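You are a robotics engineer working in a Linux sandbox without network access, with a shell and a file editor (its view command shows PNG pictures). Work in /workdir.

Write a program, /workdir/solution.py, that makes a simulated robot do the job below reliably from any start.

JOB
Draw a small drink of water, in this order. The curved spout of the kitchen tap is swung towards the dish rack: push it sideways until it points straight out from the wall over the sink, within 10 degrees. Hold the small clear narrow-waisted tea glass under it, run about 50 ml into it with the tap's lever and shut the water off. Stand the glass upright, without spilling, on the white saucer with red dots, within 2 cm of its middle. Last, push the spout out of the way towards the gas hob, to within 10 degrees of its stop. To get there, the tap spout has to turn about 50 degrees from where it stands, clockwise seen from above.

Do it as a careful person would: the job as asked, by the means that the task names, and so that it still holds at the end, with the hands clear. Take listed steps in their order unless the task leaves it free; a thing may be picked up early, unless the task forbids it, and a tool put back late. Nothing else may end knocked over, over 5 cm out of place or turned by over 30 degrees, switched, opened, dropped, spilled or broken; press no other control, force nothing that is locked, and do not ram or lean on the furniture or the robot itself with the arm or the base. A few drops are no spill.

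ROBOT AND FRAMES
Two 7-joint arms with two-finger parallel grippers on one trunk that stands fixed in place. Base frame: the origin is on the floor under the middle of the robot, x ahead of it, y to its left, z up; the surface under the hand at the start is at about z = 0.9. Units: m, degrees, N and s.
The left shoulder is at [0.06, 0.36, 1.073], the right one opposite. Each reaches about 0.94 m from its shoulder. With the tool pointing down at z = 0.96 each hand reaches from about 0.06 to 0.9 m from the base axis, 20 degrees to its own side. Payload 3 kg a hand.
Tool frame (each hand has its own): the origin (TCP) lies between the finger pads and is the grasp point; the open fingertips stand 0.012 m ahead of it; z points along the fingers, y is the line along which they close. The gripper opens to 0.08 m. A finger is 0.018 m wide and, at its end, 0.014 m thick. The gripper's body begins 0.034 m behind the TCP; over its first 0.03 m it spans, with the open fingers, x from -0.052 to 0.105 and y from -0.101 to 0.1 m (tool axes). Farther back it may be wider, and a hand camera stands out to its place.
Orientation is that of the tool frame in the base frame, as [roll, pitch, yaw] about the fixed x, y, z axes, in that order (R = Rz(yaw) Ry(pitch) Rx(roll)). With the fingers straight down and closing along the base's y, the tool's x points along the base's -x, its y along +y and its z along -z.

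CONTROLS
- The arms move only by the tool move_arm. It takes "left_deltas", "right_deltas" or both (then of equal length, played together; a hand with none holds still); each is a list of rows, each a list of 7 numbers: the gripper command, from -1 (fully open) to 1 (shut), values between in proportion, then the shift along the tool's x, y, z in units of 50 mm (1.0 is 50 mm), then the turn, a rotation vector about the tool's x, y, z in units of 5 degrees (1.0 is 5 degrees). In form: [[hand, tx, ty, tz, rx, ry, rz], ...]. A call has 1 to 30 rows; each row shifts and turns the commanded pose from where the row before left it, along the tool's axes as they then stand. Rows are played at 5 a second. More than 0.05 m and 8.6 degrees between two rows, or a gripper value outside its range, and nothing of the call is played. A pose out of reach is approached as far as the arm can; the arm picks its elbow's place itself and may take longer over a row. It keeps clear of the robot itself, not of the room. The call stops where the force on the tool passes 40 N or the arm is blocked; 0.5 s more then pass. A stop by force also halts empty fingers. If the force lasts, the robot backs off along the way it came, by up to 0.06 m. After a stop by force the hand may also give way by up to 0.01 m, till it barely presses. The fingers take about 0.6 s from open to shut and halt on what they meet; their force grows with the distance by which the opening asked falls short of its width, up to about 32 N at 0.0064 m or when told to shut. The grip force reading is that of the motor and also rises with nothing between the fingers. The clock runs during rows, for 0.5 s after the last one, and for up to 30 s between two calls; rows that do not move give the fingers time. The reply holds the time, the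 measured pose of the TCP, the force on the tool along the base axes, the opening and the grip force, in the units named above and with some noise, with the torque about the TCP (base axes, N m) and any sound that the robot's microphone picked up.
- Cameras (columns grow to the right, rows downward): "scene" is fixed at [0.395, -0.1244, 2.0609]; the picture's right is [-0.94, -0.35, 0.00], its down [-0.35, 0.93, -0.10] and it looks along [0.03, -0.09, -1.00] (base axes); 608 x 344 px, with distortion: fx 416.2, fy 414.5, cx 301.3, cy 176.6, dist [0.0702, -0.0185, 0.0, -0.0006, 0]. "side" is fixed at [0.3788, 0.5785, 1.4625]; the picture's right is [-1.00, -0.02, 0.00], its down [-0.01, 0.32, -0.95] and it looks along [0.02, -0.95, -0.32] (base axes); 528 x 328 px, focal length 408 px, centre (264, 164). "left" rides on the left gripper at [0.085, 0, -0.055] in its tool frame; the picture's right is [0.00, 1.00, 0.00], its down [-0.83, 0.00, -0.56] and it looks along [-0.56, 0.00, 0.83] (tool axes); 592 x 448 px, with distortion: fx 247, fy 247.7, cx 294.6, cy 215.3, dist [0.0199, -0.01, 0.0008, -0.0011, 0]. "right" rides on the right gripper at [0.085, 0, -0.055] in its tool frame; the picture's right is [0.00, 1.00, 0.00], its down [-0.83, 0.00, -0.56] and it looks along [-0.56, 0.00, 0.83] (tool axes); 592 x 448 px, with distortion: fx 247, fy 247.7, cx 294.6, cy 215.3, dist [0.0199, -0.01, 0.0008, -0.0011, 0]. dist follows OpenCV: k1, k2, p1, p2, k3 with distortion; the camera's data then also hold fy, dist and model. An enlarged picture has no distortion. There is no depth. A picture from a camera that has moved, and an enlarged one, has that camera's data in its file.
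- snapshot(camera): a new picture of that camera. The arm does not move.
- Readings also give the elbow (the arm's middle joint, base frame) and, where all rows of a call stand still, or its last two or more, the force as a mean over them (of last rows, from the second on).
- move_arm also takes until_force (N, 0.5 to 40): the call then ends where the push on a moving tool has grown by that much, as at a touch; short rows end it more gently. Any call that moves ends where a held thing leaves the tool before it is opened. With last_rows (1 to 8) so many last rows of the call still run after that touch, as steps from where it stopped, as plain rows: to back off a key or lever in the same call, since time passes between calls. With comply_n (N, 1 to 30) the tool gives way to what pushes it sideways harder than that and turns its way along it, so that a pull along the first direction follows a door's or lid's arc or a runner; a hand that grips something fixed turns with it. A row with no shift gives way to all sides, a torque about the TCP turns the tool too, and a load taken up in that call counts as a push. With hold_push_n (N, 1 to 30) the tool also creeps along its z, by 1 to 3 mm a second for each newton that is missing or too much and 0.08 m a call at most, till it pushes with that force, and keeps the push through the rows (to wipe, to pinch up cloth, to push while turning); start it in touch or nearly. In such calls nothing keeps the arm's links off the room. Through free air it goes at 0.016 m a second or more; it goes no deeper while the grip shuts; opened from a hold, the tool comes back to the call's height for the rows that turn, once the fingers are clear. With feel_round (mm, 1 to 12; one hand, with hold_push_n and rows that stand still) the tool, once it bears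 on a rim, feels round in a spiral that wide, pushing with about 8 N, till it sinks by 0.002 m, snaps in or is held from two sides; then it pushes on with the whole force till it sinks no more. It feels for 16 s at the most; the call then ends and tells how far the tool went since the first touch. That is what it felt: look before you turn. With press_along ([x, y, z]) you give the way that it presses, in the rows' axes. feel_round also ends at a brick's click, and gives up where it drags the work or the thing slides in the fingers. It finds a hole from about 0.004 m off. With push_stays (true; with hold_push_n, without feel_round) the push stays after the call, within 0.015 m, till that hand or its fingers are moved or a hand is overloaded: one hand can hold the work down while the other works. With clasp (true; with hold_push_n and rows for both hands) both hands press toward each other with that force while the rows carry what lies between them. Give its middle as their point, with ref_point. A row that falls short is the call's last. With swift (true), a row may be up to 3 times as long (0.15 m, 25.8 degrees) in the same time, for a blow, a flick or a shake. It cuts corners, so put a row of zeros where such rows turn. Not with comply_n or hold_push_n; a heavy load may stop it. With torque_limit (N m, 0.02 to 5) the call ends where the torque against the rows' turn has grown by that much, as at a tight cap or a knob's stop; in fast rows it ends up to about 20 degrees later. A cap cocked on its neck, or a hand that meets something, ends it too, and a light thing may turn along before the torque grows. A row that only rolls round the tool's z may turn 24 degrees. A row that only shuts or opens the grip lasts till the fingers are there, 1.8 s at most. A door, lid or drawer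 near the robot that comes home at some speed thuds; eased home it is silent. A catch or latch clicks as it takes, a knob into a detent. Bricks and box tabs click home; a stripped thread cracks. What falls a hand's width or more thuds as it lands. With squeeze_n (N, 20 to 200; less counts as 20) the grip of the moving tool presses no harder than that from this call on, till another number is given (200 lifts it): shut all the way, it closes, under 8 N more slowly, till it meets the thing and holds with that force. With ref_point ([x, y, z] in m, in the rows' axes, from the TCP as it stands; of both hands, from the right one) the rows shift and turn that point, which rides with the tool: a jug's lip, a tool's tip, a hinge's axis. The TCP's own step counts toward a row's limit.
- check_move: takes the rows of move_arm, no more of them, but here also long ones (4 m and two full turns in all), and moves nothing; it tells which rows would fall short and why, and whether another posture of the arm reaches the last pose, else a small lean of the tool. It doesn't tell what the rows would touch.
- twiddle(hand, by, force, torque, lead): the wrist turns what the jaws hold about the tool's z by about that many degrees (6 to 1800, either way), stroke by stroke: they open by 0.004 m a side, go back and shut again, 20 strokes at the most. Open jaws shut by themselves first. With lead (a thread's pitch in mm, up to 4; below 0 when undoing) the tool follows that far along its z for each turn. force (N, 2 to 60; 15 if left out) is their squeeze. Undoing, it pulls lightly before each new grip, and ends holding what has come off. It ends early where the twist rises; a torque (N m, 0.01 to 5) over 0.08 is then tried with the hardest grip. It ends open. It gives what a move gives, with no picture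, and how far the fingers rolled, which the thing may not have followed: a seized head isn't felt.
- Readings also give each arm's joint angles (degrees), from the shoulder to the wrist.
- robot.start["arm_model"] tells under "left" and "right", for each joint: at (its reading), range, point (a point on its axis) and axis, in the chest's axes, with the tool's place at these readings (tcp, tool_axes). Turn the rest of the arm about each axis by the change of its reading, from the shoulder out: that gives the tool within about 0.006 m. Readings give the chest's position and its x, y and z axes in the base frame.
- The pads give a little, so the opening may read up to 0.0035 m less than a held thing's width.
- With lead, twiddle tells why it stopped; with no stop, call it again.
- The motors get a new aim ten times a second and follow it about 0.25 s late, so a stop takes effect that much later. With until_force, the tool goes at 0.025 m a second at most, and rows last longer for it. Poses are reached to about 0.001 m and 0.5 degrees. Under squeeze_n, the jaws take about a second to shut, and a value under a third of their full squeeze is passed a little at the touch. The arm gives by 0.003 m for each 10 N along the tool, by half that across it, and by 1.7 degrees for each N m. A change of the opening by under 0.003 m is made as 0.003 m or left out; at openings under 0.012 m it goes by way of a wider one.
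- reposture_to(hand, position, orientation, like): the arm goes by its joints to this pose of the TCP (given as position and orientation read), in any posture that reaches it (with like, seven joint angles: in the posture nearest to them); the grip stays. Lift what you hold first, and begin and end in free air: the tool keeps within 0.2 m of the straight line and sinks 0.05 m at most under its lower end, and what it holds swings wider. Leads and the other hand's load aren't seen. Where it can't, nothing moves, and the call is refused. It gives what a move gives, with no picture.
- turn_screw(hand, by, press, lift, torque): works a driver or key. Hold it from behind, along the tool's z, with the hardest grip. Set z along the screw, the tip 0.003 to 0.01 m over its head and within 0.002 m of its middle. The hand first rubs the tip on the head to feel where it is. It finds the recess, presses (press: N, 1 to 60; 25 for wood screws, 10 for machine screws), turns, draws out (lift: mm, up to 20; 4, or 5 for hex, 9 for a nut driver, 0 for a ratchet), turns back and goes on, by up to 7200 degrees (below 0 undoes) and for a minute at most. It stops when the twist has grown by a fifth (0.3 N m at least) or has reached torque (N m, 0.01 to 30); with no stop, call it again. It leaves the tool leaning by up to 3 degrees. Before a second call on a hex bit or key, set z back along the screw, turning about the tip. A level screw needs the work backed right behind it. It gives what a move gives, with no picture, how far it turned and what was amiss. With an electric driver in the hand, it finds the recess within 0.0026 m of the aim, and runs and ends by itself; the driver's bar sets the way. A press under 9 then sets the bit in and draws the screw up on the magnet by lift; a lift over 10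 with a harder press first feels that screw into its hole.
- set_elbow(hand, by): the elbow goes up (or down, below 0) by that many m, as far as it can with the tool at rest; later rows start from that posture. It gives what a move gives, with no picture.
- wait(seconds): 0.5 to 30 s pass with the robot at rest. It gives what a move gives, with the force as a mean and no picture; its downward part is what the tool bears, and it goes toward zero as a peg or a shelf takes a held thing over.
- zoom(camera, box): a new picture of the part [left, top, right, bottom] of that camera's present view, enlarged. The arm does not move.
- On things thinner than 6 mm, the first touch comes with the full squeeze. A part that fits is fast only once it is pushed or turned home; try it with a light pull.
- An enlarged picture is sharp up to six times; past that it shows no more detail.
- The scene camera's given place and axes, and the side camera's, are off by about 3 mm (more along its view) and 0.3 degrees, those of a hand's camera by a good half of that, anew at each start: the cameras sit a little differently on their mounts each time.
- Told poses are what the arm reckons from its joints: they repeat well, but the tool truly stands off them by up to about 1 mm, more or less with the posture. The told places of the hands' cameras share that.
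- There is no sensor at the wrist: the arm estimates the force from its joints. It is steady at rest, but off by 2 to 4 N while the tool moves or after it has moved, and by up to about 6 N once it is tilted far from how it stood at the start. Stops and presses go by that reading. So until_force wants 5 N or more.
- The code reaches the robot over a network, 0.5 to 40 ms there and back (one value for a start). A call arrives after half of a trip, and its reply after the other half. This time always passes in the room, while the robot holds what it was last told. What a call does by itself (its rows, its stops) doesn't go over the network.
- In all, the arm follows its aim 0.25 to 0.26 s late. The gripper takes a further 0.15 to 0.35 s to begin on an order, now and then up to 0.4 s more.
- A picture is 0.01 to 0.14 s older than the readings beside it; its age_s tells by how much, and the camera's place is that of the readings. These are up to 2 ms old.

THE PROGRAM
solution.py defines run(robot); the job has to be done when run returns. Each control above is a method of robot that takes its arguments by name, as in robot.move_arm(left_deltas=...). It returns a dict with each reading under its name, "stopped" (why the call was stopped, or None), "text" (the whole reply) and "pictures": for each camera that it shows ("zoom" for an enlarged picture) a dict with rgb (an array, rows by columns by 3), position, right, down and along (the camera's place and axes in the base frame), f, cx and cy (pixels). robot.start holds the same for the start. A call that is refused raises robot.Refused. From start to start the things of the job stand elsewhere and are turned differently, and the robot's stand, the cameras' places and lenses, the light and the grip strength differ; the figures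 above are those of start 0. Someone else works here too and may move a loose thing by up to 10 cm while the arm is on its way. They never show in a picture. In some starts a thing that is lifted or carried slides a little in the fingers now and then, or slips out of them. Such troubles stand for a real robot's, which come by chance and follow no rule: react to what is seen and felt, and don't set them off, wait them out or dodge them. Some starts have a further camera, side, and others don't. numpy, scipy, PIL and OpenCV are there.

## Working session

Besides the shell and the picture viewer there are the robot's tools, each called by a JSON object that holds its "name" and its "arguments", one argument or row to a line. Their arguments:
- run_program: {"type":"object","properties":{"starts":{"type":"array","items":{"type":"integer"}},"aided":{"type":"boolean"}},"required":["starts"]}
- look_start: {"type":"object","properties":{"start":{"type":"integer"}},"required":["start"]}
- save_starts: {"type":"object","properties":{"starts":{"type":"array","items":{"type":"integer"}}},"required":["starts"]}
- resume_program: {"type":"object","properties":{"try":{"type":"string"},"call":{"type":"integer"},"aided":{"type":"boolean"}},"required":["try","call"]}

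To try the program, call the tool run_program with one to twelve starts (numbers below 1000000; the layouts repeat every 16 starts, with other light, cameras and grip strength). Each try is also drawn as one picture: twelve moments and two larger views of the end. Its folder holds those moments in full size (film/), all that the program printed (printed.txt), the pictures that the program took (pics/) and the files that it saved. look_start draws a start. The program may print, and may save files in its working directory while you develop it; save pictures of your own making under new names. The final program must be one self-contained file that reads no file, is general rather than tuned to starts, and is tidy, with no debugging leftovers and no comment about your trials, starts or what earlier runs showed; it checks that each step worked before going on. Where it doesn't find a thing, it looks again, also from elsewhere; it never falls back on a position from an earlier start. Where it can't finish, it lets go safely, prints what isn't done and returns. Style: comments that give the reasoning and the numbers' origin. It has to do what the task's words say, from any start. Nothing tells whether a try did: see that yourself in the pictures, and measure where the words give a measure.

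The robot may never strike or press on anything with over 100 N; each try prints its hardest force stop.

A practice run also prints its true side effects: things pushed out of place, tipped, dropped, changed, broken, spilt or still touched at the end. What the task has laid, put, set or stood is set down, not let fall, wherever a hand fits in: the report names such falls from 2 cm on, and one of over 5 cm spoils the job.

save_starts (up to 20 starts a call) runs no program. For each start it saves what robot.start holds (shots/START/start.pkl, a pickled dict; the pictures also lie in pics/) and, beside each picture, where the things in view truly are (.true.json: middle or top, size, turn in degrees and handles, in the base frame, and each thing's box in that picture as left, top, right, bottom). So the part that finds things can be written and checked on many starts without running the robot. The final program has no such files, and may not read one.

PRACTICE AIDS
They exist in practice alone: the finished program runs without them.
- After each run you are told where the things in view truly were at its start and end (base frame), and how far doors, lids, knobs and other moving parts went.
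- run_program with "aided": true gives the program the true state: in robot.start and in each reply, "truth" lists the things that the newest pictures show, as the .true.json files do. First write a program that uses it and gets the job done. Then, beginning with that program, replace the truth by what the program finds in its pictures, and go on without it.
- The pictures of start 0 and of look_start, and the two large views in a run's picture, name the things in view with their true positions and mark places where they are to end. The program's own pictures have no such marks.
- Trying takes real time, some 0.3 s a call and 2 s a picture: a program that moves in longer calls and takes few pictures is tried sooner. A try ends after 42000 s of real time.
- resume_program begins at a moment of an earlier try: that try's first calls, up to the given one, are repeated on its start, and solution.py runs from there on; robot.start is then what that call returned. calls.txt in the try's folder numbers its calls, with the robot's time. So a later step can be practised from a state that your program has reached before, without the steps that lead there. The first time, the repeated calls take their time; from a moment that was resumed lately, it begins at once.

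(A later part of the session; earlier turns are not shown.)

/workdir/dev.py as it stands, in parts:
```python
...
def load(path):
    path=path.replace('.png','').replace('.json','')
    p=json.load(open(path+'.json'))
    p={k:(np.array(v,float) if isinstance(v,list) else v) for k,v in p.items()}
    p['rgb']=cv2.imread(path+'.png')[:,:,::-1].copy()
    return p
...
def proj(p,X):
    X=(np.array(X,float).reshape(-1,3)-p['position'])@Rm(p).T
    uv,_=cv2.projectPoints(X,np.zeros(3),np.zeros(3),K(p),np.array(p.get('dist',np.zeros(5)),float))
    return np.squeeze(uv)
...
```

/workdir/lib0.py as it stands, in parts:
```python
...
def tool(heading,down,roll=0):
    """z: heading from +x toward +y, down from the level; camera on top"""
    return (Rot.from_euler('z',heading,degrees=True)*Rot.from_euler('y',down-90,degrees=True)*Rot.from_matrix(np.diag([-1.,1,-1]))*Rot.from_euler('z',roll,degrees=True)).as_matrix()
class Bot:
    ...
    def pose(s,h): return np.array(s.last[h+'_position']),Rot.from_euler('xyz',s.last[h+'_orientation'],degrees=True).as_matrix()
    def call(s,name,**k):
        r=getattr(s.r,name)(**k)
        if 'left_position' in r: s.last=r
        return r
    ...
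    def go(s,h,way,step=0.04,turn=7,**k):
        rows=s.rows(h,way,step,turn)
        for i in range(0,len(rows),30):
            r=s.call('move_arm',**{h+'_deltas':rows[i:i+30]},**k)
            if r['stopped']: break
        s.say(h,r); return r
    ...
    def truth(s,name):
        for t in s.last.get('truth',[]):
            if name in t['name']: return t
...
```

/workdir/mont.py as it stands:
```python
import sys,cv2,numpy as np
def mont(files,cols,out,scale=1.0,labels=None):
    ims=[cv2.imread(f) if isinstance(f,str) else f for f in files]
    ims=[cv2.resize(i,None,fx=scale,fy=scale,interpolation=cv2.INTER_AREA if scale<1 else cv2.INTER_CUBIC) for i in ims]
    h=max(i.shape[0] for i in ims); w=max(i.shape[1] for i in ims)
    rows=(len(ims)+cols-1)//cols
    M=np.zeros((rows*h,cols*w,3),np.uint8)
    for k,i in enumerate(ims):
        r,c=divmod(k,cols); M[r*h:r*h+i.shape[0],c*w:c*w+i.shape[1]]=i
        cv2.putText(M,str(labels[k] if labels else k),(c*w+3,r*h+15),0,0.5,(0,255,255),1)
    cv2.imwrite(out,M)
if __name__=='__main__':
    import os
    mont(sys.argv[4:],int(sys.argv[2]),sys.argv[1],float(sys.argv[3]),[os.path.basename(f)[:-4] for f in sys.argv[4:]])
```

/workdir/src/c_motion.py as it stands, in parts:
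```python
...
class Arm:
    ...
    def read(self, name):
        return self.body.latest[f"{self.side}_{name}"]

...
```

View /workdir/v/a.png

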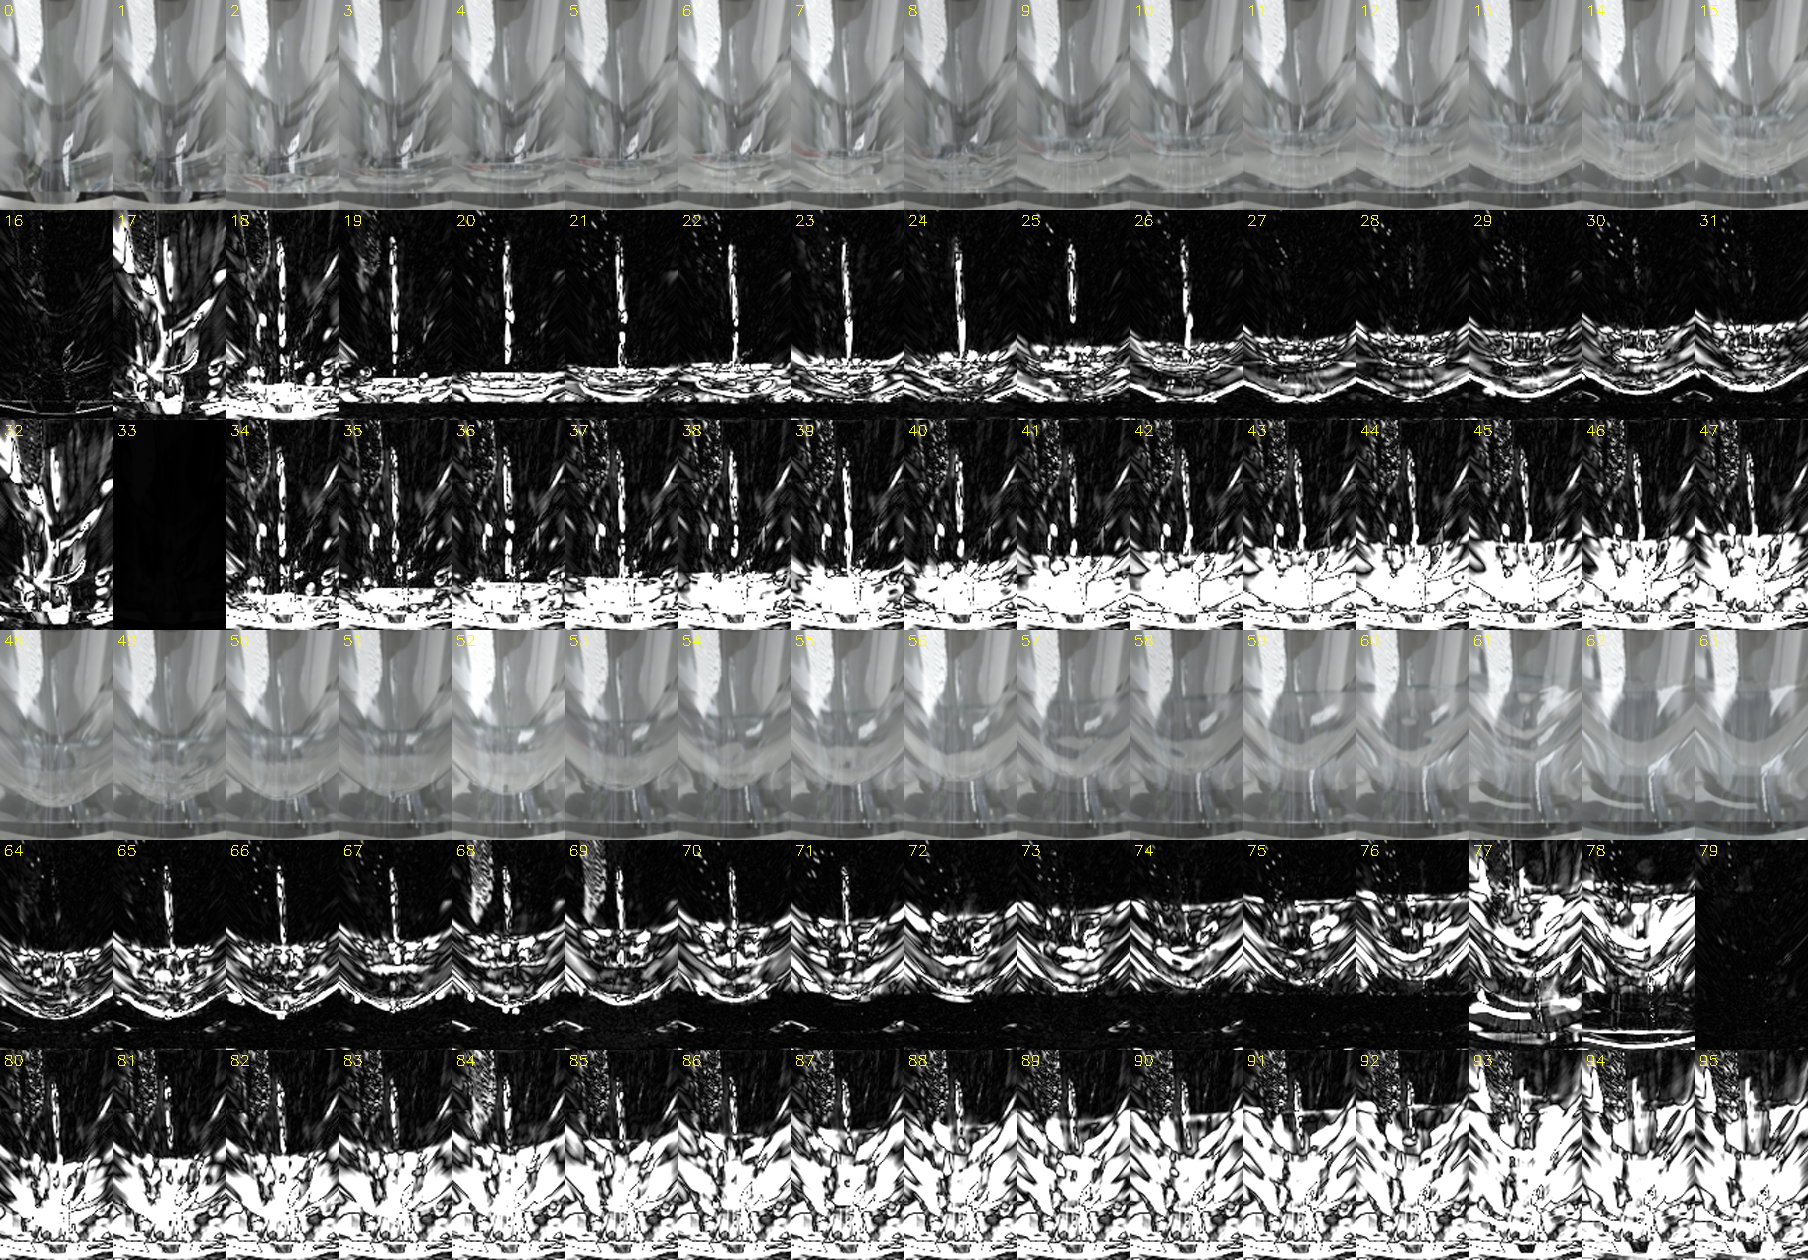

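View /workdir/v/b.png

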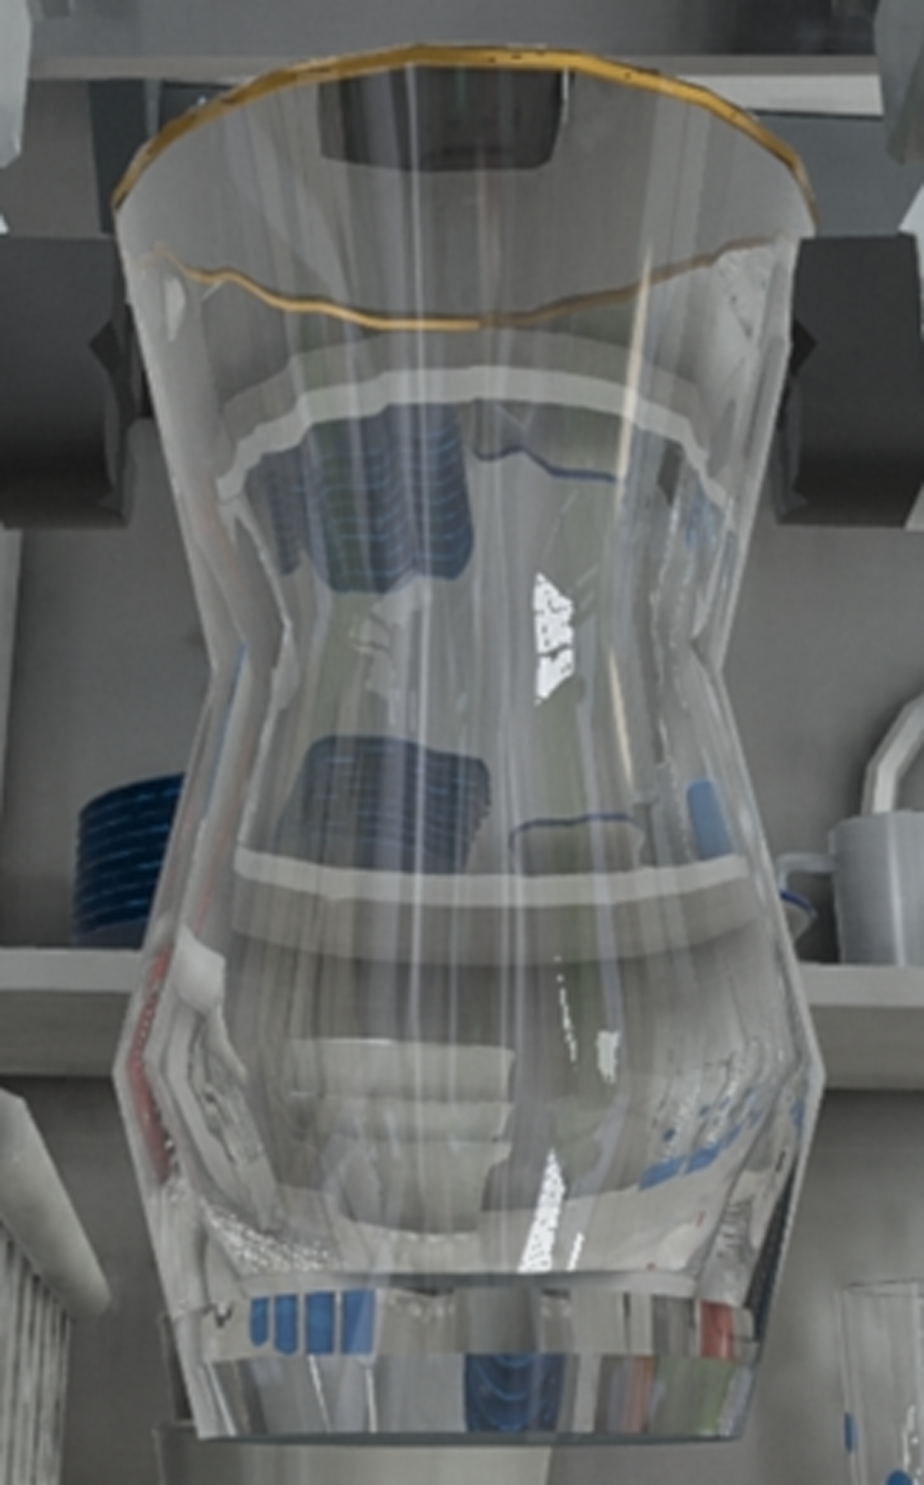

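```bash
cd /workdir; cat > t8.py <<'E'
from dev import *
fs=sorted(glob.glob('runs/009_start0/pics/*left.png'))
ps=[load(f) for f in fs]
foot=np.array([0.515,-0.1,0.935])
ts=[float(l.split()[1]) for l in open('runs/009_start0/calls.txt') if 'snapshot' in l and int(l.split()[0])>=50]
hs=np.arange(0,0.075,0.0005)
HP=[0,0.022,0.050,0.087];RP=np.array([0.0178,0.0238,0.0187,0.0268])
rs=np.interp(hs,HP,RP)-0.002
def unwrap(p):
    d=p['position']-foot; a0=np.arctan2(d[1],d[0]); az=a0+np.radians(np.linspace(-50,50,61))
    X=foot+np.stack([rs[:,None]*np.cos(az),rs[:,None]*np.sin(az),hs[:,None]+0*az],-1)
    uv=proj(p,X).reshape(len(hs),-1,2).astype('f4')
    return cv2.remap(cv2.GaussianBlur(p['rgb'].astype('f4'),(0,0),0.7),uv[...,0],uv[...,1],cv2.INTER_LINEAR)
U=[unwrap(p) for p in ps]
V=np.cumsum(np.pi*rs**2*0.0005*(hs>=0.008))*1e6
out=[]
for t,a,b in zip(ts[1:],U,U[1:]):
    g=np.median(b/(a+1e-3),axis=(0,1)); d=np.median(np.abs(b-g*a).mean(-1),1)
    noise=np.percentile(d,20); on=np.nonzero(d>3*noise+0.5)[0]
    h=hs[on[-1]] if len(on) else 0
    print(t,'noise %.2f'%noise,'peak %.1f'%d.max(),'h %.4f'%h,'V %.1f'%np.interp(h,hs,V), np.round(d[on[-1]-5:on[-1]+4],1) if len(on) else '')
    out.append((t,h,np.interp(h,hs,V)))
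o=np.array(out[3:29]); print(np.polyfit(o[:,0]-70.1,o[:,2],1), o[:,2]-np.polyval(np.polyfit(o[:,0],o[:,2],1),o[:,0])); print(np.polyfit(o[:,0]-70.1,o[:,1]*1000,1), 1000*(o[:,1]-np.polyval(np.polyfit(o[:,0],o[:,1],1),o[:,0])))
print(V[-1],np.interp(50,V,hs))
E
python3 t8.py
```

```text
69.7 noise 0.59 peak 5.2 h 0.0065 V 0.0 [0.9 0.8 0.7 0.7 0.9 5.2 2.  0.6 0.7]
70.4 noise 2.86 peak 12.5 h 0.0190 V 13.7 [ 7.4  8.6  8.1  5.5 11.7 12.5  7.   6.2  6.2]
70.9 noise 1.49 peak 68.9 h 0.0140 V 7.2 [37.7 38.4 35.  18.4  8.7  5.5  4.4  3.5  2.7]
71.4 noise 0.67 peak 26.2 h 0.0155 V 9.1 [18.  21.1 22.5 26.2 20.5  3.8  1.6  1.1  1.1]
71.9 noise 0.50 peak 33.0 h 0.0175 V 11.7 [ 7.5 15.6 19.5 26.7 33.   7.2  0.9  0.7  0.6]
72.4 noise 0.47 peak 22.9 h 0.0195 V 14.4 [14.1 13.4 22.9 21.1 16.7  5.4  0.9  0.8  0.7]
72.9 noise 0.53 peak 22.9 h 0.0210 V 16.6 [18.1 17.4 15.8 19.5 20.7  9.2  2.   1.5  1.5]
73.4 noise 0.51 peak 22.9 h 0.0245 V 21.7 [20.2 11.1  3.6  2.6  2.4  2.2  1.3  1.1  1. ]
73.9 noise 0.52 peak 16.6 h 0.0255 V 23.1 [15.  16.6 16.2 10.1  6.4  3.   1.5  1.   1. ]
74.4 noise 0.46 peak 20.4 h 0.0295 V 28.5 [17.3  9.3  5.3  4.   2.3  2.1  1.2  0.8  0.6]
74.9 noise 0.42 peak 16.1 h 0.0300 V 29.2 [ 8.1 13.1 11.4  5.8  3.6  2.4  1.2  0.7  0.6]
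75.4 noise 0.43 peak 12.5 h 0.0310 V 30.5 [ 7.6  9.2 11.5  9.1  4.3  2.5  1.5  1.1  0.8]
75.9 noise 0.46 peak 14.6 h 0.0340 V 34.2 [9.7 4.1 3.5 2.5 2.6 2.7 1.2 0.9 0.6]
76.4 noise 0.42 peak 16.1 h 0.0340 V 34.2 [10.4  9.6  9.9  4.3  2.1  1.8  1.5  1.2  0.7]
76.9 noise 0.47 peak 13.1 h 0.0350 V 35.4 [11.8 12.9 10.3  5.3  3.4  2.   1.6  1.3  1.1]
77.4 noise 0.43 peak 19.2 h 0.0365 V 37.1 [15.  17.4 14.2  7.3  3.3  2.7  1.7  0.9  0.8]
77.9 noise 0.48 peak 17.3 h 0.0375 V 38.3 [17.1 17.3 12.8 10.4  4.6  3.7  1.5  1.1  0.9]
78.3 noise 0.44 peak 21.0 h 0.0395 V 40.5 [20.3 12.7  9.1  4.7  2.8  2.   1.7  1.   0.8]
78.8 noise 0.43 peak 17.2 h 0.0410 V 42.1 [14.7  7.5  5.6  3.6  2.9  2.   1.5  1.   0.7]
79.3 noise 0.45 peak 22.5 h 0.0430 V 44.1 [11.3  7.6  5.4  4.7  3.4  2.6  1.8  1.4  1. ]
79.8 noise 0.85 peak 14.6 h 0.0445 V 45.6 [10.6  8.8  4.8  4.2  3.2  3.1  1.8  1.4  1.3]
80.3 noise 0.70 peak 13.0 h 0.0465 V 47.5 [12.9 12.1  7.7  4.5  3.4  2.9  1.5  1.7  1.5]
80.8 noise 0.39 peak 18.8 h 0.0490 V 49.8 [12.2  9.1  5.6  2.7  2.1  1.9  1.5  1.   0.6]
81.3 noise 0.45 peak 15.2 h 0.0500 V 50.7 [13.2 11.  11.   7.1  3.6  2.1  1.5  0.8  0.6]
81.8 noise 0.43 peak 15.5 h 0.0515 V 52.1 [14.7 14.2 12.3  9.3  3.7  2.1  1.3  0.7  0.7]
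82.3 noise 0.44 peak 15.5 h 0.0520 V 52.5 [6.5 7.4 8.8 8.2 5.  2.3 1.1 0.7 0.8]
82.8 noise 0.45 peak 13.8 h 0.0530 V 53.5 [4.7 4.  5.2 9.  6.  2.5 1.8 1.  0.8]
83.3 noise 0.52 peak 11.1 h 0.0540 V 54.4 [ 8.3  8.8  5.4  8.2 11.1  3.5  1.5  0.7  0.7]
83.8 noise 0.41 peak 15.2 h 0.0560 V 56.4 [12.   6.1  6.7 10.2  8.   4.6  1.1  0.6  0.6]
85.0 noise 3.44 peak 28.5 h 0.0585 V 59.1 [ 6.3  8.1 10.1 10.6 12.1 11.9 10.3  7.9  6.8]
85.5 noise 0.97 peak 36.3 h 0.0595 V 60.2 [4.1 5.4 7.3 7.5 8.3 3.6 2.3 1.5 1.2]
86.0 noise 0.39 peak 0.7 h 0.0000 V 0.0 
[3.6937 8.9523] [-4.6669 -3.9069 -3.0055 -2.696   0.5805  0.1467  3.7124  2.5157  1.9515  3.8155  1.9686  1.3137  1.2131  0.5031  1.2344  0.9883  1.2026  0.8476
  0.9194  1.3597  0.3938 -0.1041 -1.4896 -2.3959 -3.2783 -3.1233]
[ 3.2098 13.2606] [-1.9333 -1.5382 -1.143  -1.2479  0.6472  0.0423  2.4374  1.3326  0.7277  2.1228  0.5179 -0.087  -0.1919 -0.7967 -0.0806 -0.1855  0.2096  0.1047
  0.4998  1.3949  0.7901  0.6852 -0.4197 -1.0246 -1.6295 -1.2343]
79.97681351098512 0.04918707642450722
```

```bash
cd /workdir; cat > exp2.py <<'E'
def run(robot):
    import time
    b=Bot(robot); b.g={'left':1,'right':1}
    p,R=b.pose('right'); hinge=np.array([0.688,-0.166,0.96])
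    def at(a):
        Q=Rot.from_euler('y',a,degrees=True).as_matrix(); return hinge+Q@(p-hinge),Q@R
    cur=(p,R)
    def to(a):
        nonlocal cur
        q,Q=at(a); row=[1,*(cur[1].T@(q-cur[0])/0.05),*(np.degrees(Rot.from_matrix(cur[1].T@Q).as_rotvec())/5)]
        cur=(q,Q)
        r=b.call('move_arm',right_deltas=[[float(x) for x in row]]); 
        print('a',a,r['t'],r['right_ft_force'],'L',r['left_ft_force'],(b.truth('lever') or {}).get('now'))
    RL=b.pose('left')[1]
    def lift(d):
        v=RL.T@np.array([0,0,d])/0.05/3
        b.call('move_arm',left_deltas=[[1,*map(float,v),0,0,0]]*3)
        r=b.call('wait',seconds=1); return r['left_mean force']
    def weigh():
        o=[]
        for i in range(5): o.append(lift(-0.012)+lift(0.012))
        o=np.array(o); print(o); print('mean',(o[1:,:3]+o[1:,3:]).mean(0)/2)
        r=b.call('snapshot',camera='left'); print(r['text'],r['taken'],b.truth('tea glass'))
    weigh()
    for i in range(3):
        to(4); b.call('snapshot',camera='left'); time.sleep(5.0);b.call('snapshot',camera='left'); time.sleep(0.3); b.call('snapshot',camera='left'); to(-1)
        weigh()
E
cat lib0.py exp2.py > solution.py
```

```text
(no output)
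```

{"name": "resume_program", "arguments": {
  "try": "007_start0",
  "call": 49,
  "aided": true
}}

```text
start 0: the program ran to its end; ended at 198 s after 99 calls; force stops 0; side effects: tea glass is still touched; tap lever is still touched; picture: runs/010_start0/film.png
truly, at the start (base frame, m): tap spout middle [0.638, -0.173, 1.117], turned to 50.0 degrees (shut -35.0, open 50.0); tea glass middle [0.407, -0.568, 0.943], turned 173.0 degrees; tea saucer middle [0.288, -0.326, 0.908], turned -161.0 degrees; glass wall cupboard door middle [0.478, -0.321, 1.754], turned to 0.0 degrees (shut 0.0, open 92.0); serving spoon middle [0.53, -0.521, 1.005], turned 119.0 degrees; silk posy in foam middle [0.69, 0.16, 1.026], turned -90.0 degrees; lace pot middle [0.69, 0.158, 0.963], turned -90.0 degrees
truly, at the end (base frame, m): tap spout middle [0.604, -0.101, 1.117], turned to 0.7 degrees (shut -35.0, open 50.0); tea glass middle [0.515, -0.101, 0.979], turned -102.0 degrees; tea saucer middle [0.288, -0.326, 0.908], turned -161.0 degrees; kitchen tap lever middle [0.644, -0.17, 0.967], turned to -0.0 degrees (shut 0.0, open 48.0); washing-up liquid dispenser middle [0.715, -0.255, 0.968], turned -90.0 degrees; soap pump middle [0.7, -0.255, 1.06], slid to -0.0 (shut 0.0, open 0.014); sink caddy middle [0.715, -0.3, 0.927], turned -90.0 degrees; jar of pepper paste middle [0.58, -0.4, 0.95], turned -94.0 degrees; silk posy in foam middle [0.69, 0.16, 1.026], turned -90.0 degrees; lace pot middle [0.69, 0.158, 0.963], turned -90.0 degrees; serving spoon middle [0.574, -0.524, 1.009], turned 34.0 degrees; cutlery cup middle [0.55, -0.535, 0.967], turned -90.0 degrees; blue dish cloth middle [0.324, 0.217, 0.916], its own corners [[0.237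, 0.247, 0.901], [0.285, 0.147, 0.902], [0.404, 0.129, 0.901], [0.364, 0.329, 0.924]], 51% lying open; serving spoon middle [0.552, -0.556, 1.003], turned -82.0 degrees
truly, parts that move: tap spout turns from -35 (shut) to 50 (open) degrees: 50 at the start, 0.7 to 50 on the way, 0.7 at the end; glass wall cupboard door turns from 0 (shut) to 92 (open) degrees: 0 at the start, 0 to 0 on the way, 0 at the end; kitchen tap lever turns from 0 (shut) to 48 (open) degrees: 0 at the start, 0 to 3.9 on the way, -0 at the end; soap pump slides from 0 (shut) to 14 (open) mm: -0 at the start, -0 to -0 on the way, -0 at the end
[[-0.11  0.67 -1.2  -0.62  1.77 -1.62]
 [ 0.34  1.73 -1.21 -0.11  1.16 -1.52]
 [-1.23 -0.41 -1.52 -0.87  0.77 -2.01]
 [-1.67  0.38 -0.72 -0.63  1.26 -1.62]
 [-1.47  0.4  -0.98 -0.82  0.2  -2.16]]
mean [-0.8075  0.6863 -1.4675]
taken  {'name': 'tea glass', 'centre': [0.515, -0.1, 0.978], 'size': [0.051, 0.053, 0.087], 'yaw': -102.0, 'tilt': 0, 'foot_top_z': [0.935, 1.022]}
a 4 96.9 [-2.3, -1.6, -0.1] L [-0.9, 0.2, -2.3] 3.5
a -1 103.1 [-0.3, 0.1, 4.2] L [-0.4, 0.6, -1.9] -0.0
[[-1.68  0.54 -1.19 -0.7   1.61 -2.63]
 [-1.51 -0.49 -1.56 -0.99  1.16 -1.94]
 [ 0.17  0.32 -1.34 -0.55  1.72 -2.37]
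 [-1.05  0.92 -1.   -1.93  0.37 -1.59]
 [-0.86  1.05 -1.03 -1.25 -0.53 -0.88]]
mean [-0.9962  0.565  -1.4638]
taken  {'name': 'tea glass', 'centre': [0.516, -0.1, 0.979], 'size': [0.051, 0.053, 0.087], 'yaw': -102.0, 'tilt': 0, 'foot_top_z': [0.935, 1.022]}
a 4 130.7 [-0.9, -0.3, -1.0] L [-1.2, -0.6, -1.0] 3.6
a -1 136.8 [-2.5, 0.7, 6.2] L [-1.2, -0.7, -1.0] -0.0
[[-0.58 -0.01 -0.87  0.72  1.77 -1.06]
 [-1.31 -0.75 -1.94 -1.48 -0.23 -0.7 ]
 [-1.1   0.09 -0.19  0.41 -0.46 -1.92]
 [-1.16  1.63 -0.73 -1.71  0.69 -2.3 ]
 [-1.42  0.44 -1.53 -0.96 -0.24 -0.3 ]]
mean [-1.0913  0.1462 -1.2012]
taken  {'name': 'tea glass', 'centre': [0.516, -0.1, 0.979], 'size': [0.051, 0.053, 0.087], 'yaw': -102.0, 'tilt': 0, 'foot_top_z': [0.935, 1.022]}
a 4 164.5 [-0.6, 0.2, -1.0] L [-0.9, -0.3, -0.4] 3.8
a -1 170.6 [-2.3, 0.1, 4.3] L [-0.9, -0.1, -0.3] -0.0
[[ 0.12  0.61 -1.   -0.54  1.34  0.06]
 [-0.03 -0.61 -1.47 -0.8   1.7  -2.87]
 [-1.58  0.1  -1.36 -1.38  1.62 -2.78]
 [-0.66  0.86 -1.71 -1.48 -0.55 -1.17]
 [-0.94  0.88 -3.34 -0.93  1.23 -2.52]]
mean [-0.975   0.6538 -2.1525]
taken  {'name': 'tea glass', 'centre': [0.515, -0.101, 0.979], 'size': [0.051, 0.053, 0.087], 'yaw': -102.0, 'tilt': 0, 'foot_top_z': [0.935, 1.022]}
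```

```bash
cd /workdir; cat runs/010_start0/printed.txt | cut -c1-250
```

```text
[[-0.11  0.67 -1.2  -0.62  1.77 -1.62]
 [ 0.34  1.73 -1.21 -0.11  1.16 -1.52]
 [-1.23 -0.41 -1.52 -0.87  0.77 -2.01]
 [-1.67  0.38 -0.72 -0.63  1.26 -1.62]
 [-1.47  0.4  -0.98 -0.82  0.2  -2.16]]
mean [-0.8075  0.6863 -1.4675]
taken  {'name': 'tea glass', 'centre': [0.515, -0.1, 0.978], 'size': [0.051, 0.053, 0.087], 'yaw': -102.0, 'tilt': 0, 'foot_top_z': [0.935, 1.022]}
a 4 96.9 [-2.3, -1.6, -0.1] L [-0.9, 0.2, -2.3] 3.5
a -1 103.1 [-0.3, 0.1, 4.2] L [-0.4, 0.6, -1.9] -0.0
[[-1.68  0.54 -1.19 -0.7   1.61 -2.63]
 [-1.51 -0.49 -1.56 -0.99  1.16 -1.94]
 [ 0.17  0.32 -1.34 -0.55  1.72 -2.37]
 [-1.05  0.92 -1.   -1.93  0.37 -1.59]
 [-0.86  1.05 -1.03 -1.25 -0.53 -0.88]]
mean [-0.9962  0.565  -1.4638]
taken  {'name': 'tea glass', 'centre': [0.516, -0.1, 0.979], 'size': [0.051, 0.053, 0.087], 'yaw': -102.0, 'tilt': 0, 'foot_top_z': [0.935, 1.022]}
a 4 130.7 [-0.9, -0.3, -1.0] L [-1.2, -0.6, -1.0] 3.6
a -1 136.8 [-2.5, 0.7, 6.2] L [-1.2, -0.7, -1.0] -0.0
[[-0.58 -0.01 -0.87  0.72  1.77 -1.06]
 [-1.31 -0.75 -1.94 -1.48 -0.23 -0.7 ]
 [-1.1   0.09 -0.19  0.41 -0.46 -1.92]
 [-1.16  1.63 -0.73 -1.71  0.69 -2.3 ]
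 [-1.42  0.44 -1.53 -0.96 -0.24 -0.3 ]]
mean [-1.0913  0.1462 -1.2012]
taken  {'name': 'tea glass', 'centre': [0.516, -0.1, 0.979], 'size': [0.051, 0.053, 0.087], 'yaw': -102.0, 'tilt': 0, 'foot_top_z': [0.935, 1.022]}
a 4 164.5 [-0.6, 0.2, -1.0] L [-0.9, -0.3, -0.4] 3.8
a -1 170.6 [-2.3, 0.1, 4.3] L [-0.9, -0.1, -0.3] -0.0
[[ 0.12  0.61 -1.   -0.54  1.34  0.06]
 [-0.03 -0.61 -1.47 -0.8   1.7  -2.87]
 [-1.58  0.1  -1.36 -1.38  1.62 -2.78]
 [-0.66  0.86 -1.71 -1.48 -0.55 -1.17]
 [-0.94  0.88 -3.34 -0.93  1.23 -2.52]]
mean [-0.975   0.6538 -2.1525]
taken  {'name': 'tea glass', 'centre': [0.515, -0.101, 0.979], 'size': [0.051, 0.053, 0.087], 'yaw': -102.0, 'tilt': 0, 'foot_top_z': [0.935, 1.022]}
```

```bash
cd /workdir; cat > exp2.py <<'E'
def run(robot):
    import time
    b=Bot(robot); b.g={'left':1,'right':1}
    p,R=b.pose('right'); hinge=np.array([0.688,-0.166,0.96])
    def at(a):
        Q=Rot.from_euler('y',a,degrees=True).as_matrix(); return hinge+Q@(p-hinge),Q@R
    cur=(p,R)
    def to(a):
        nonlocal cur
        q,Q=at(a); row=[1,*(cur[1].T@(q-cur[0])/0.05),*(np.degrees(Rot.from_matrix(cur[1].T@Q).as_rotvec())/5)]
        cur=(q,Q)
        r=b.call('move_arm',right_deltas=[[float(x) for x in row]]); 
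        print('a',a,r['t'],r['right_ft_force'],'L',r['left_ft_force'],(b.truth('lever') or {}).get('now'))
    b.call('snapshot',camera='left');to(4); time.sleep(10.5);b.call('snapshot',camera='left'); time.sleep(0.3); b.call('snapshot',camera='left'); to(-1)
    time.sleep(2);b.call('snapshot',camera='left'); b.call('zoom',camera='left',box=[150,200,450,427])
    pl,RL=b.pose('left')
    b.go('left',[(pl+[-0.06,0.05,0],None),(pl+[-0.06,0.05,0.13],None),(pl+[-0.02,0.24,0.13],None)],step=0.015)
    b.call('snapshot',camera='side')
    q7=b.last['left_joint angles'][6]; print(q7)
    s=-1 if q7>0 else 1
    b.call('move_arm',left_deltas=[[1,0,0,0,0,0,s*1.0]]*28)
    r=b.call('wait',seconds=3); print(r['left_joint angles'])
    b.call('snapshot',camera='side');b.call('snapshot',camera='left')
E
cat lib0.py exp2.py > solution.py
```

```text
(no output)
```

{"name": "resume_program", "arguments": {
  "try": "007_start0",
  "call": 49,
  "aided": true
}}

```text
start 0: the program ran to its end; ended at 102 s after 13 calls; force stops 0; side effects: tea glass tipped; spilled 21 ml or g; spilled 12 ml, which were soaked up; soup pot lid is still touched; tea glass is still touched; tap lever is still touched; picture: runs/011_start0/film.png
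truly, at the start (base frame, m): tap spout middle [0.638, -0.173, 1.117], turned to 50.0 degrees (shut -35.0, open 50.0); tea glass middle [0.407, -0.568, 0.943], turned 173.0 degrees; tea saucer middle [0.288, -0.326, 0.908], turned -161.0 degrees; glass wall cupboard door middle [0.478, -0.321, 1.754], turned to 0.0 degrees (shut 0.0, open 92.0); serving spoon middle [0.53, -0.521, 1.005], turned 119.0 degrees; silk posy in foam middle [0.69, 0.16, 1.026], turned -90.0 degrees; lace pot middle [0.69, 0.158, 0.963], turned -90.0 degrees
truly, at the end (base frame, m): tap spout middle [0.604, -0.101, 1.117], turned to 0.7 degrees (shut -35.0, open 50.0); tea glass middle [0.502, 0.137, 1.119], turned -101.0 degrees; tea saucer middle [0.288, -0.326, 0.908], turned -161.0 degrees; kitchen tap lever middle [0.644, -0.17, 0.967], turned to -0.0 degrees (shut 0.0, open 48.0); washing-up liquid dispenser middle [0.715, -0.255, 0.968], turned -90.0 degrees; soap pump middle [0.7, -0.255, 1.06], slid to -0.0 (shut 0.0, open 0.014); sink caddy middle [0.715, -0.3, 0.927], turned -90.0 degrees; dish sponge middle [0.715, -0.345, 0.921]; jar of pepper paste middle [0.58, -0.4, 0.95], turned -94.0 degrees; silk posy in foam middle [0.69, 0.16, 1.026], turned -90.0 degrees; lace pot middle [0.69, 0.158, 0.963], turned -90.0 degrees; blue dish cloth middle [0.324, 0.217, 0.916], its own corners [[0.237, 0.247, 0.901], [0.285, 0.147, 0.902], [0.404, 0.129, 0.901], [0.364, 0.329, 0.924]], 51% lying open; cutlery cup middle [0.55, -0.535, 0.967], turned -90.0 degrees
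truly, parts that move: tap spout turns from -35 (shut) to 50 (open) degrees: 50 at the start, 0.7 to 50 on the way, 0.7 at the end; glass wall cupboard door turns from 0 (shut) to 92 (open) degrees: 0 at the start, 0 to 0 on the way, 0 at the end; kitchen tap lever turns from 0 (shut) to 48 (open) degrees: 0 at the start, 0 to 3.4 on the way, -0 at the end; soap pump slides from 0 (shut) to 14 (open) mm: -0 at the start, -0 to -0 on the way, -0 at the end
a 4 70.1 [-1.3, 0.0, -1.8] L [0.0, 0.4, -1.7] 3.4
a -1 81.7 [-2.5, 1.2, 3.4] L [-0.1, 0.3, -1.7] -0.0
89.9 left [0.4964, 0.1406, 1.1147] [179.6, 80.3, 84.7] F [-2.2, 0.7, -2.2] None T [-0.11, 0.03, -0.07] w 0.0384 18.6 q [13.7, -7.0, -10.3, 138.0, 80.7, 84.0, -130.9] None [] ["left joints allow a turn about the tool's z of: [70.0, -240.0]"]
-130.9
[97.4, -83.5, -81.7, 145.3, -7.8, 32.7, -191.7]
```

```bash
cd /workdir; python3 mont.py v/a.png 3 1 runs/011_start0/pics/*.png
```

```text
(no output)
```

View /workdir/v/a.png

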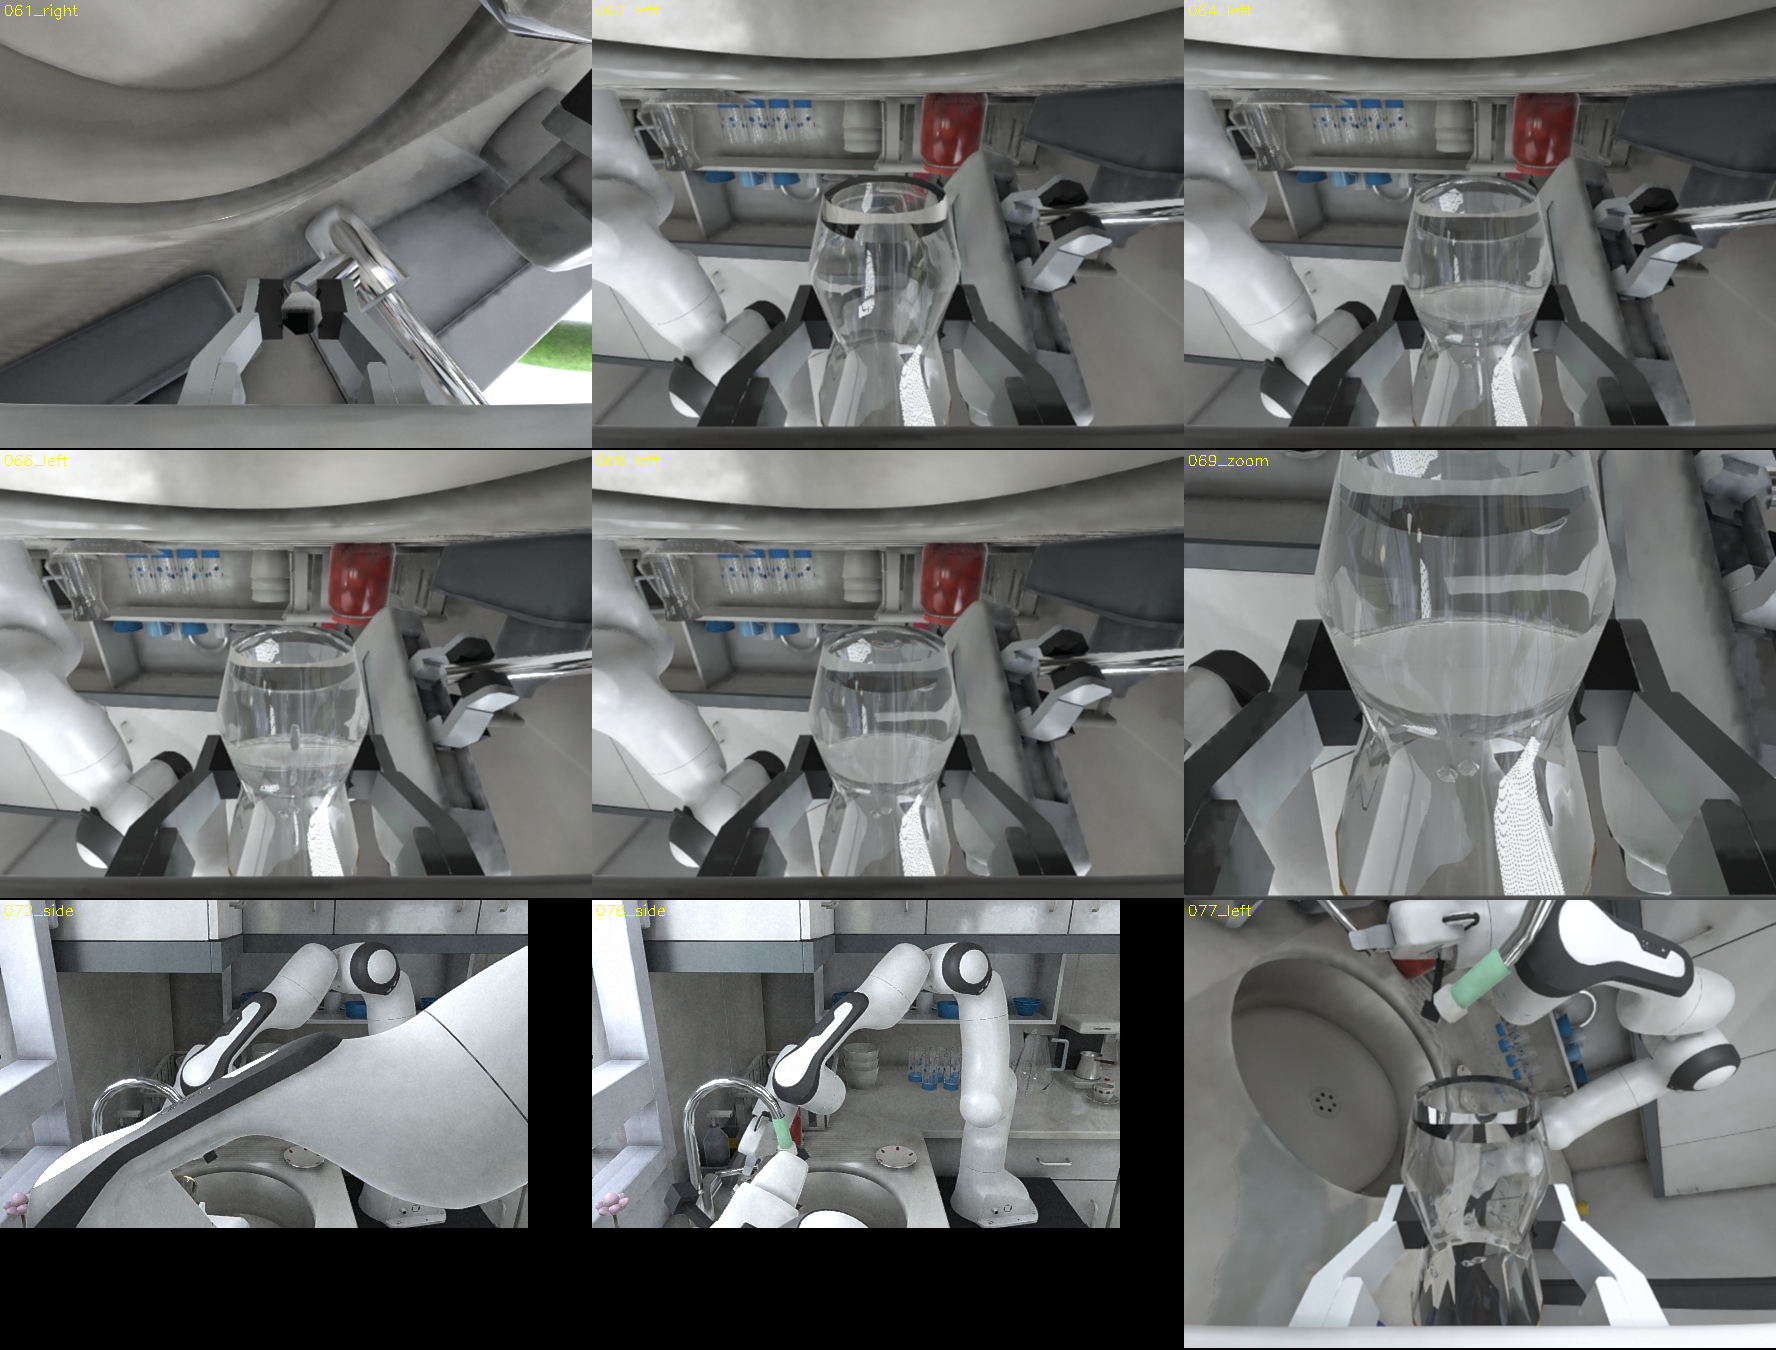

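```bash
cd /workdir; python3 - <<'E'
s=open('exp2.py').read()
s=s.replace("to(4); time.sleep(10.5)","to(4.5); time.sleep(11)").replace("(pl+[-0.06,0.05,0.13],None),(pl+[-0.02,0.24,0.13],None)]","(pl+[-0.06,0.05,0.25],None),(pl+[-0.02,0.24,0.25],None),(pl+[0.0,0.36,0.25],tool(-60,10))]")
s=s.replace("    b.call('snapshot',camera='side')\n    q7","    q7").replace("b.call('snapshot',camera='side');b.call('snapshot',camera='left')","b.call('snapshot',camera='scene');b.call('snapshot',camera='left')")
open('exp2.py','w').write(s)
E
cat lib0.py exp2.py > solution.py
```

```text
(no output)
```

{"name": "resume_program", "arguments": {
  "try": "007_start0",
  "call": 49,
  "aided": true
}}

```text
start 0: the program ran to its end; ended at 104 s after 13 calls; force stops 0; side effects: tea glass tipped; spilled 36 ml or g; spilled 18 ml, which were soaked up; tea glass is still touched; tap lever is still touched; something was spilt; picture: runs/012_start0/film.png
truly, at the start (base frame, m): tap spout middle [0.638, -0.173, 1.117], turned to 50.0 degrees (shut -35.0, open 50.0); tea glass middle [0.407, -0.568, 0.943], turned 173.0 degrees; tea saucer middle [0.288, -0.326, 0.908], turned -161.0 degrees; glass wall cupboard door middle [0.478, -0.321, 1.754], turned to 0.0 degrees (shut 0.0, open 92.0); serving spoon middle [0.53, -0.521, 1.005], turned 119.0 degrees; silk posy in foam middle [0.69, 0.16, 1.026], turned -90.0 degrees; lace pot middle [0.69, 0.158, 0.963], turned -90.0 degrees
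truly, at the end (base frame, m): tap spout middle [0.604, -0.101, 1.117], turned to 0.7 degrees (shut -35.0, open 50.0); tea glass middle [0.522, 0.262, 1.24], turned -61.0 degrees; tea saucer middle [0.288, -0.326, 0.908], turned -161.0 degrees; kitchen tap lever middle [0.644, -0.17, 0.967], turned to -0.0 degrees (shut 0.0, open 48.0); washing-up liquid dispenser middle [0.715, -0.255, 0.968], turned -90.0 degrees; soap pump middle [0.7, -0.255, 1.06], slid to -0.0 (shut 0.0, open 0.014); sink caddy middle [0.715, -0.3, 0.927], turned -90.0 degrees; dish sponge middle [0.715, -0.345, 0.921]; jar of pepper paste middle [0.58, -0.4, 0.95], turned -94.0 degrees; silk posy in foam middle [0.69, 0.16, 1.026], turned -90.0 degrees; lace pot middle [0.69, 0.158, 0.963], turned -90.0 degrees; blue dish cloth middle [0.324, 0.218, 0.916], its own corners [[0.237, 0.247, 0.901], [0.285, 0.147, 0.903], [0.404, 0.129, 0.901], [0.363, 0.329, 0.918]], 51% lying open
truly, parts that move: tap spout turns from -35 (shut) to 50 (open) degrees: 50 at the start, 0.7 to 50 on the way, 0.7 at the end; glass wall cupboard door turns from 0 (shut) to 92 (open) degrees: 0 at the start, 0 to 0 on the way, 0 at the end; kitchen tap lever turns from 0 (shut) to 48 (open) degrees: 0 at the start, 0 to 4.3 on the way, -0 at the end; soap pump slides from 0 (shut) to 14 (open) mm: -0 at the start, -0 to -0 on the way, -0 at the end
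a 4.5 70.1 [-3.3, -0.8, -1.7] L [0.0, 0.4, -1.7] 4.3
a -1 82.2 [-0.8, 0.2, 5.3] L [0.1, 0.4, -1.5] -0.0
94.4 left [0.5162, 0.2619, 1.2348] [179.9, 80.3, 120.2] F [-1.6, 1.4, -3.7] None T [-0.32, -0.07, -0.11] w 0.0388 18.9 q [6.9, -32.4, -10.5, 146.1, 87.4, 58.0, -112.3] None [] ["left joints allow a turn about the tool's z of: [90.0, -230.0]"]
-112.3
[71.1, -69.7, -58.2, 153.5, 13.9, 11.9, -208.4]
```

```bash
cd /workdir; python3 mont.py v/a.png 3 1 $(ls runs/012_start0/pics/*.png | tail -6)
```

```text
(no output)
```

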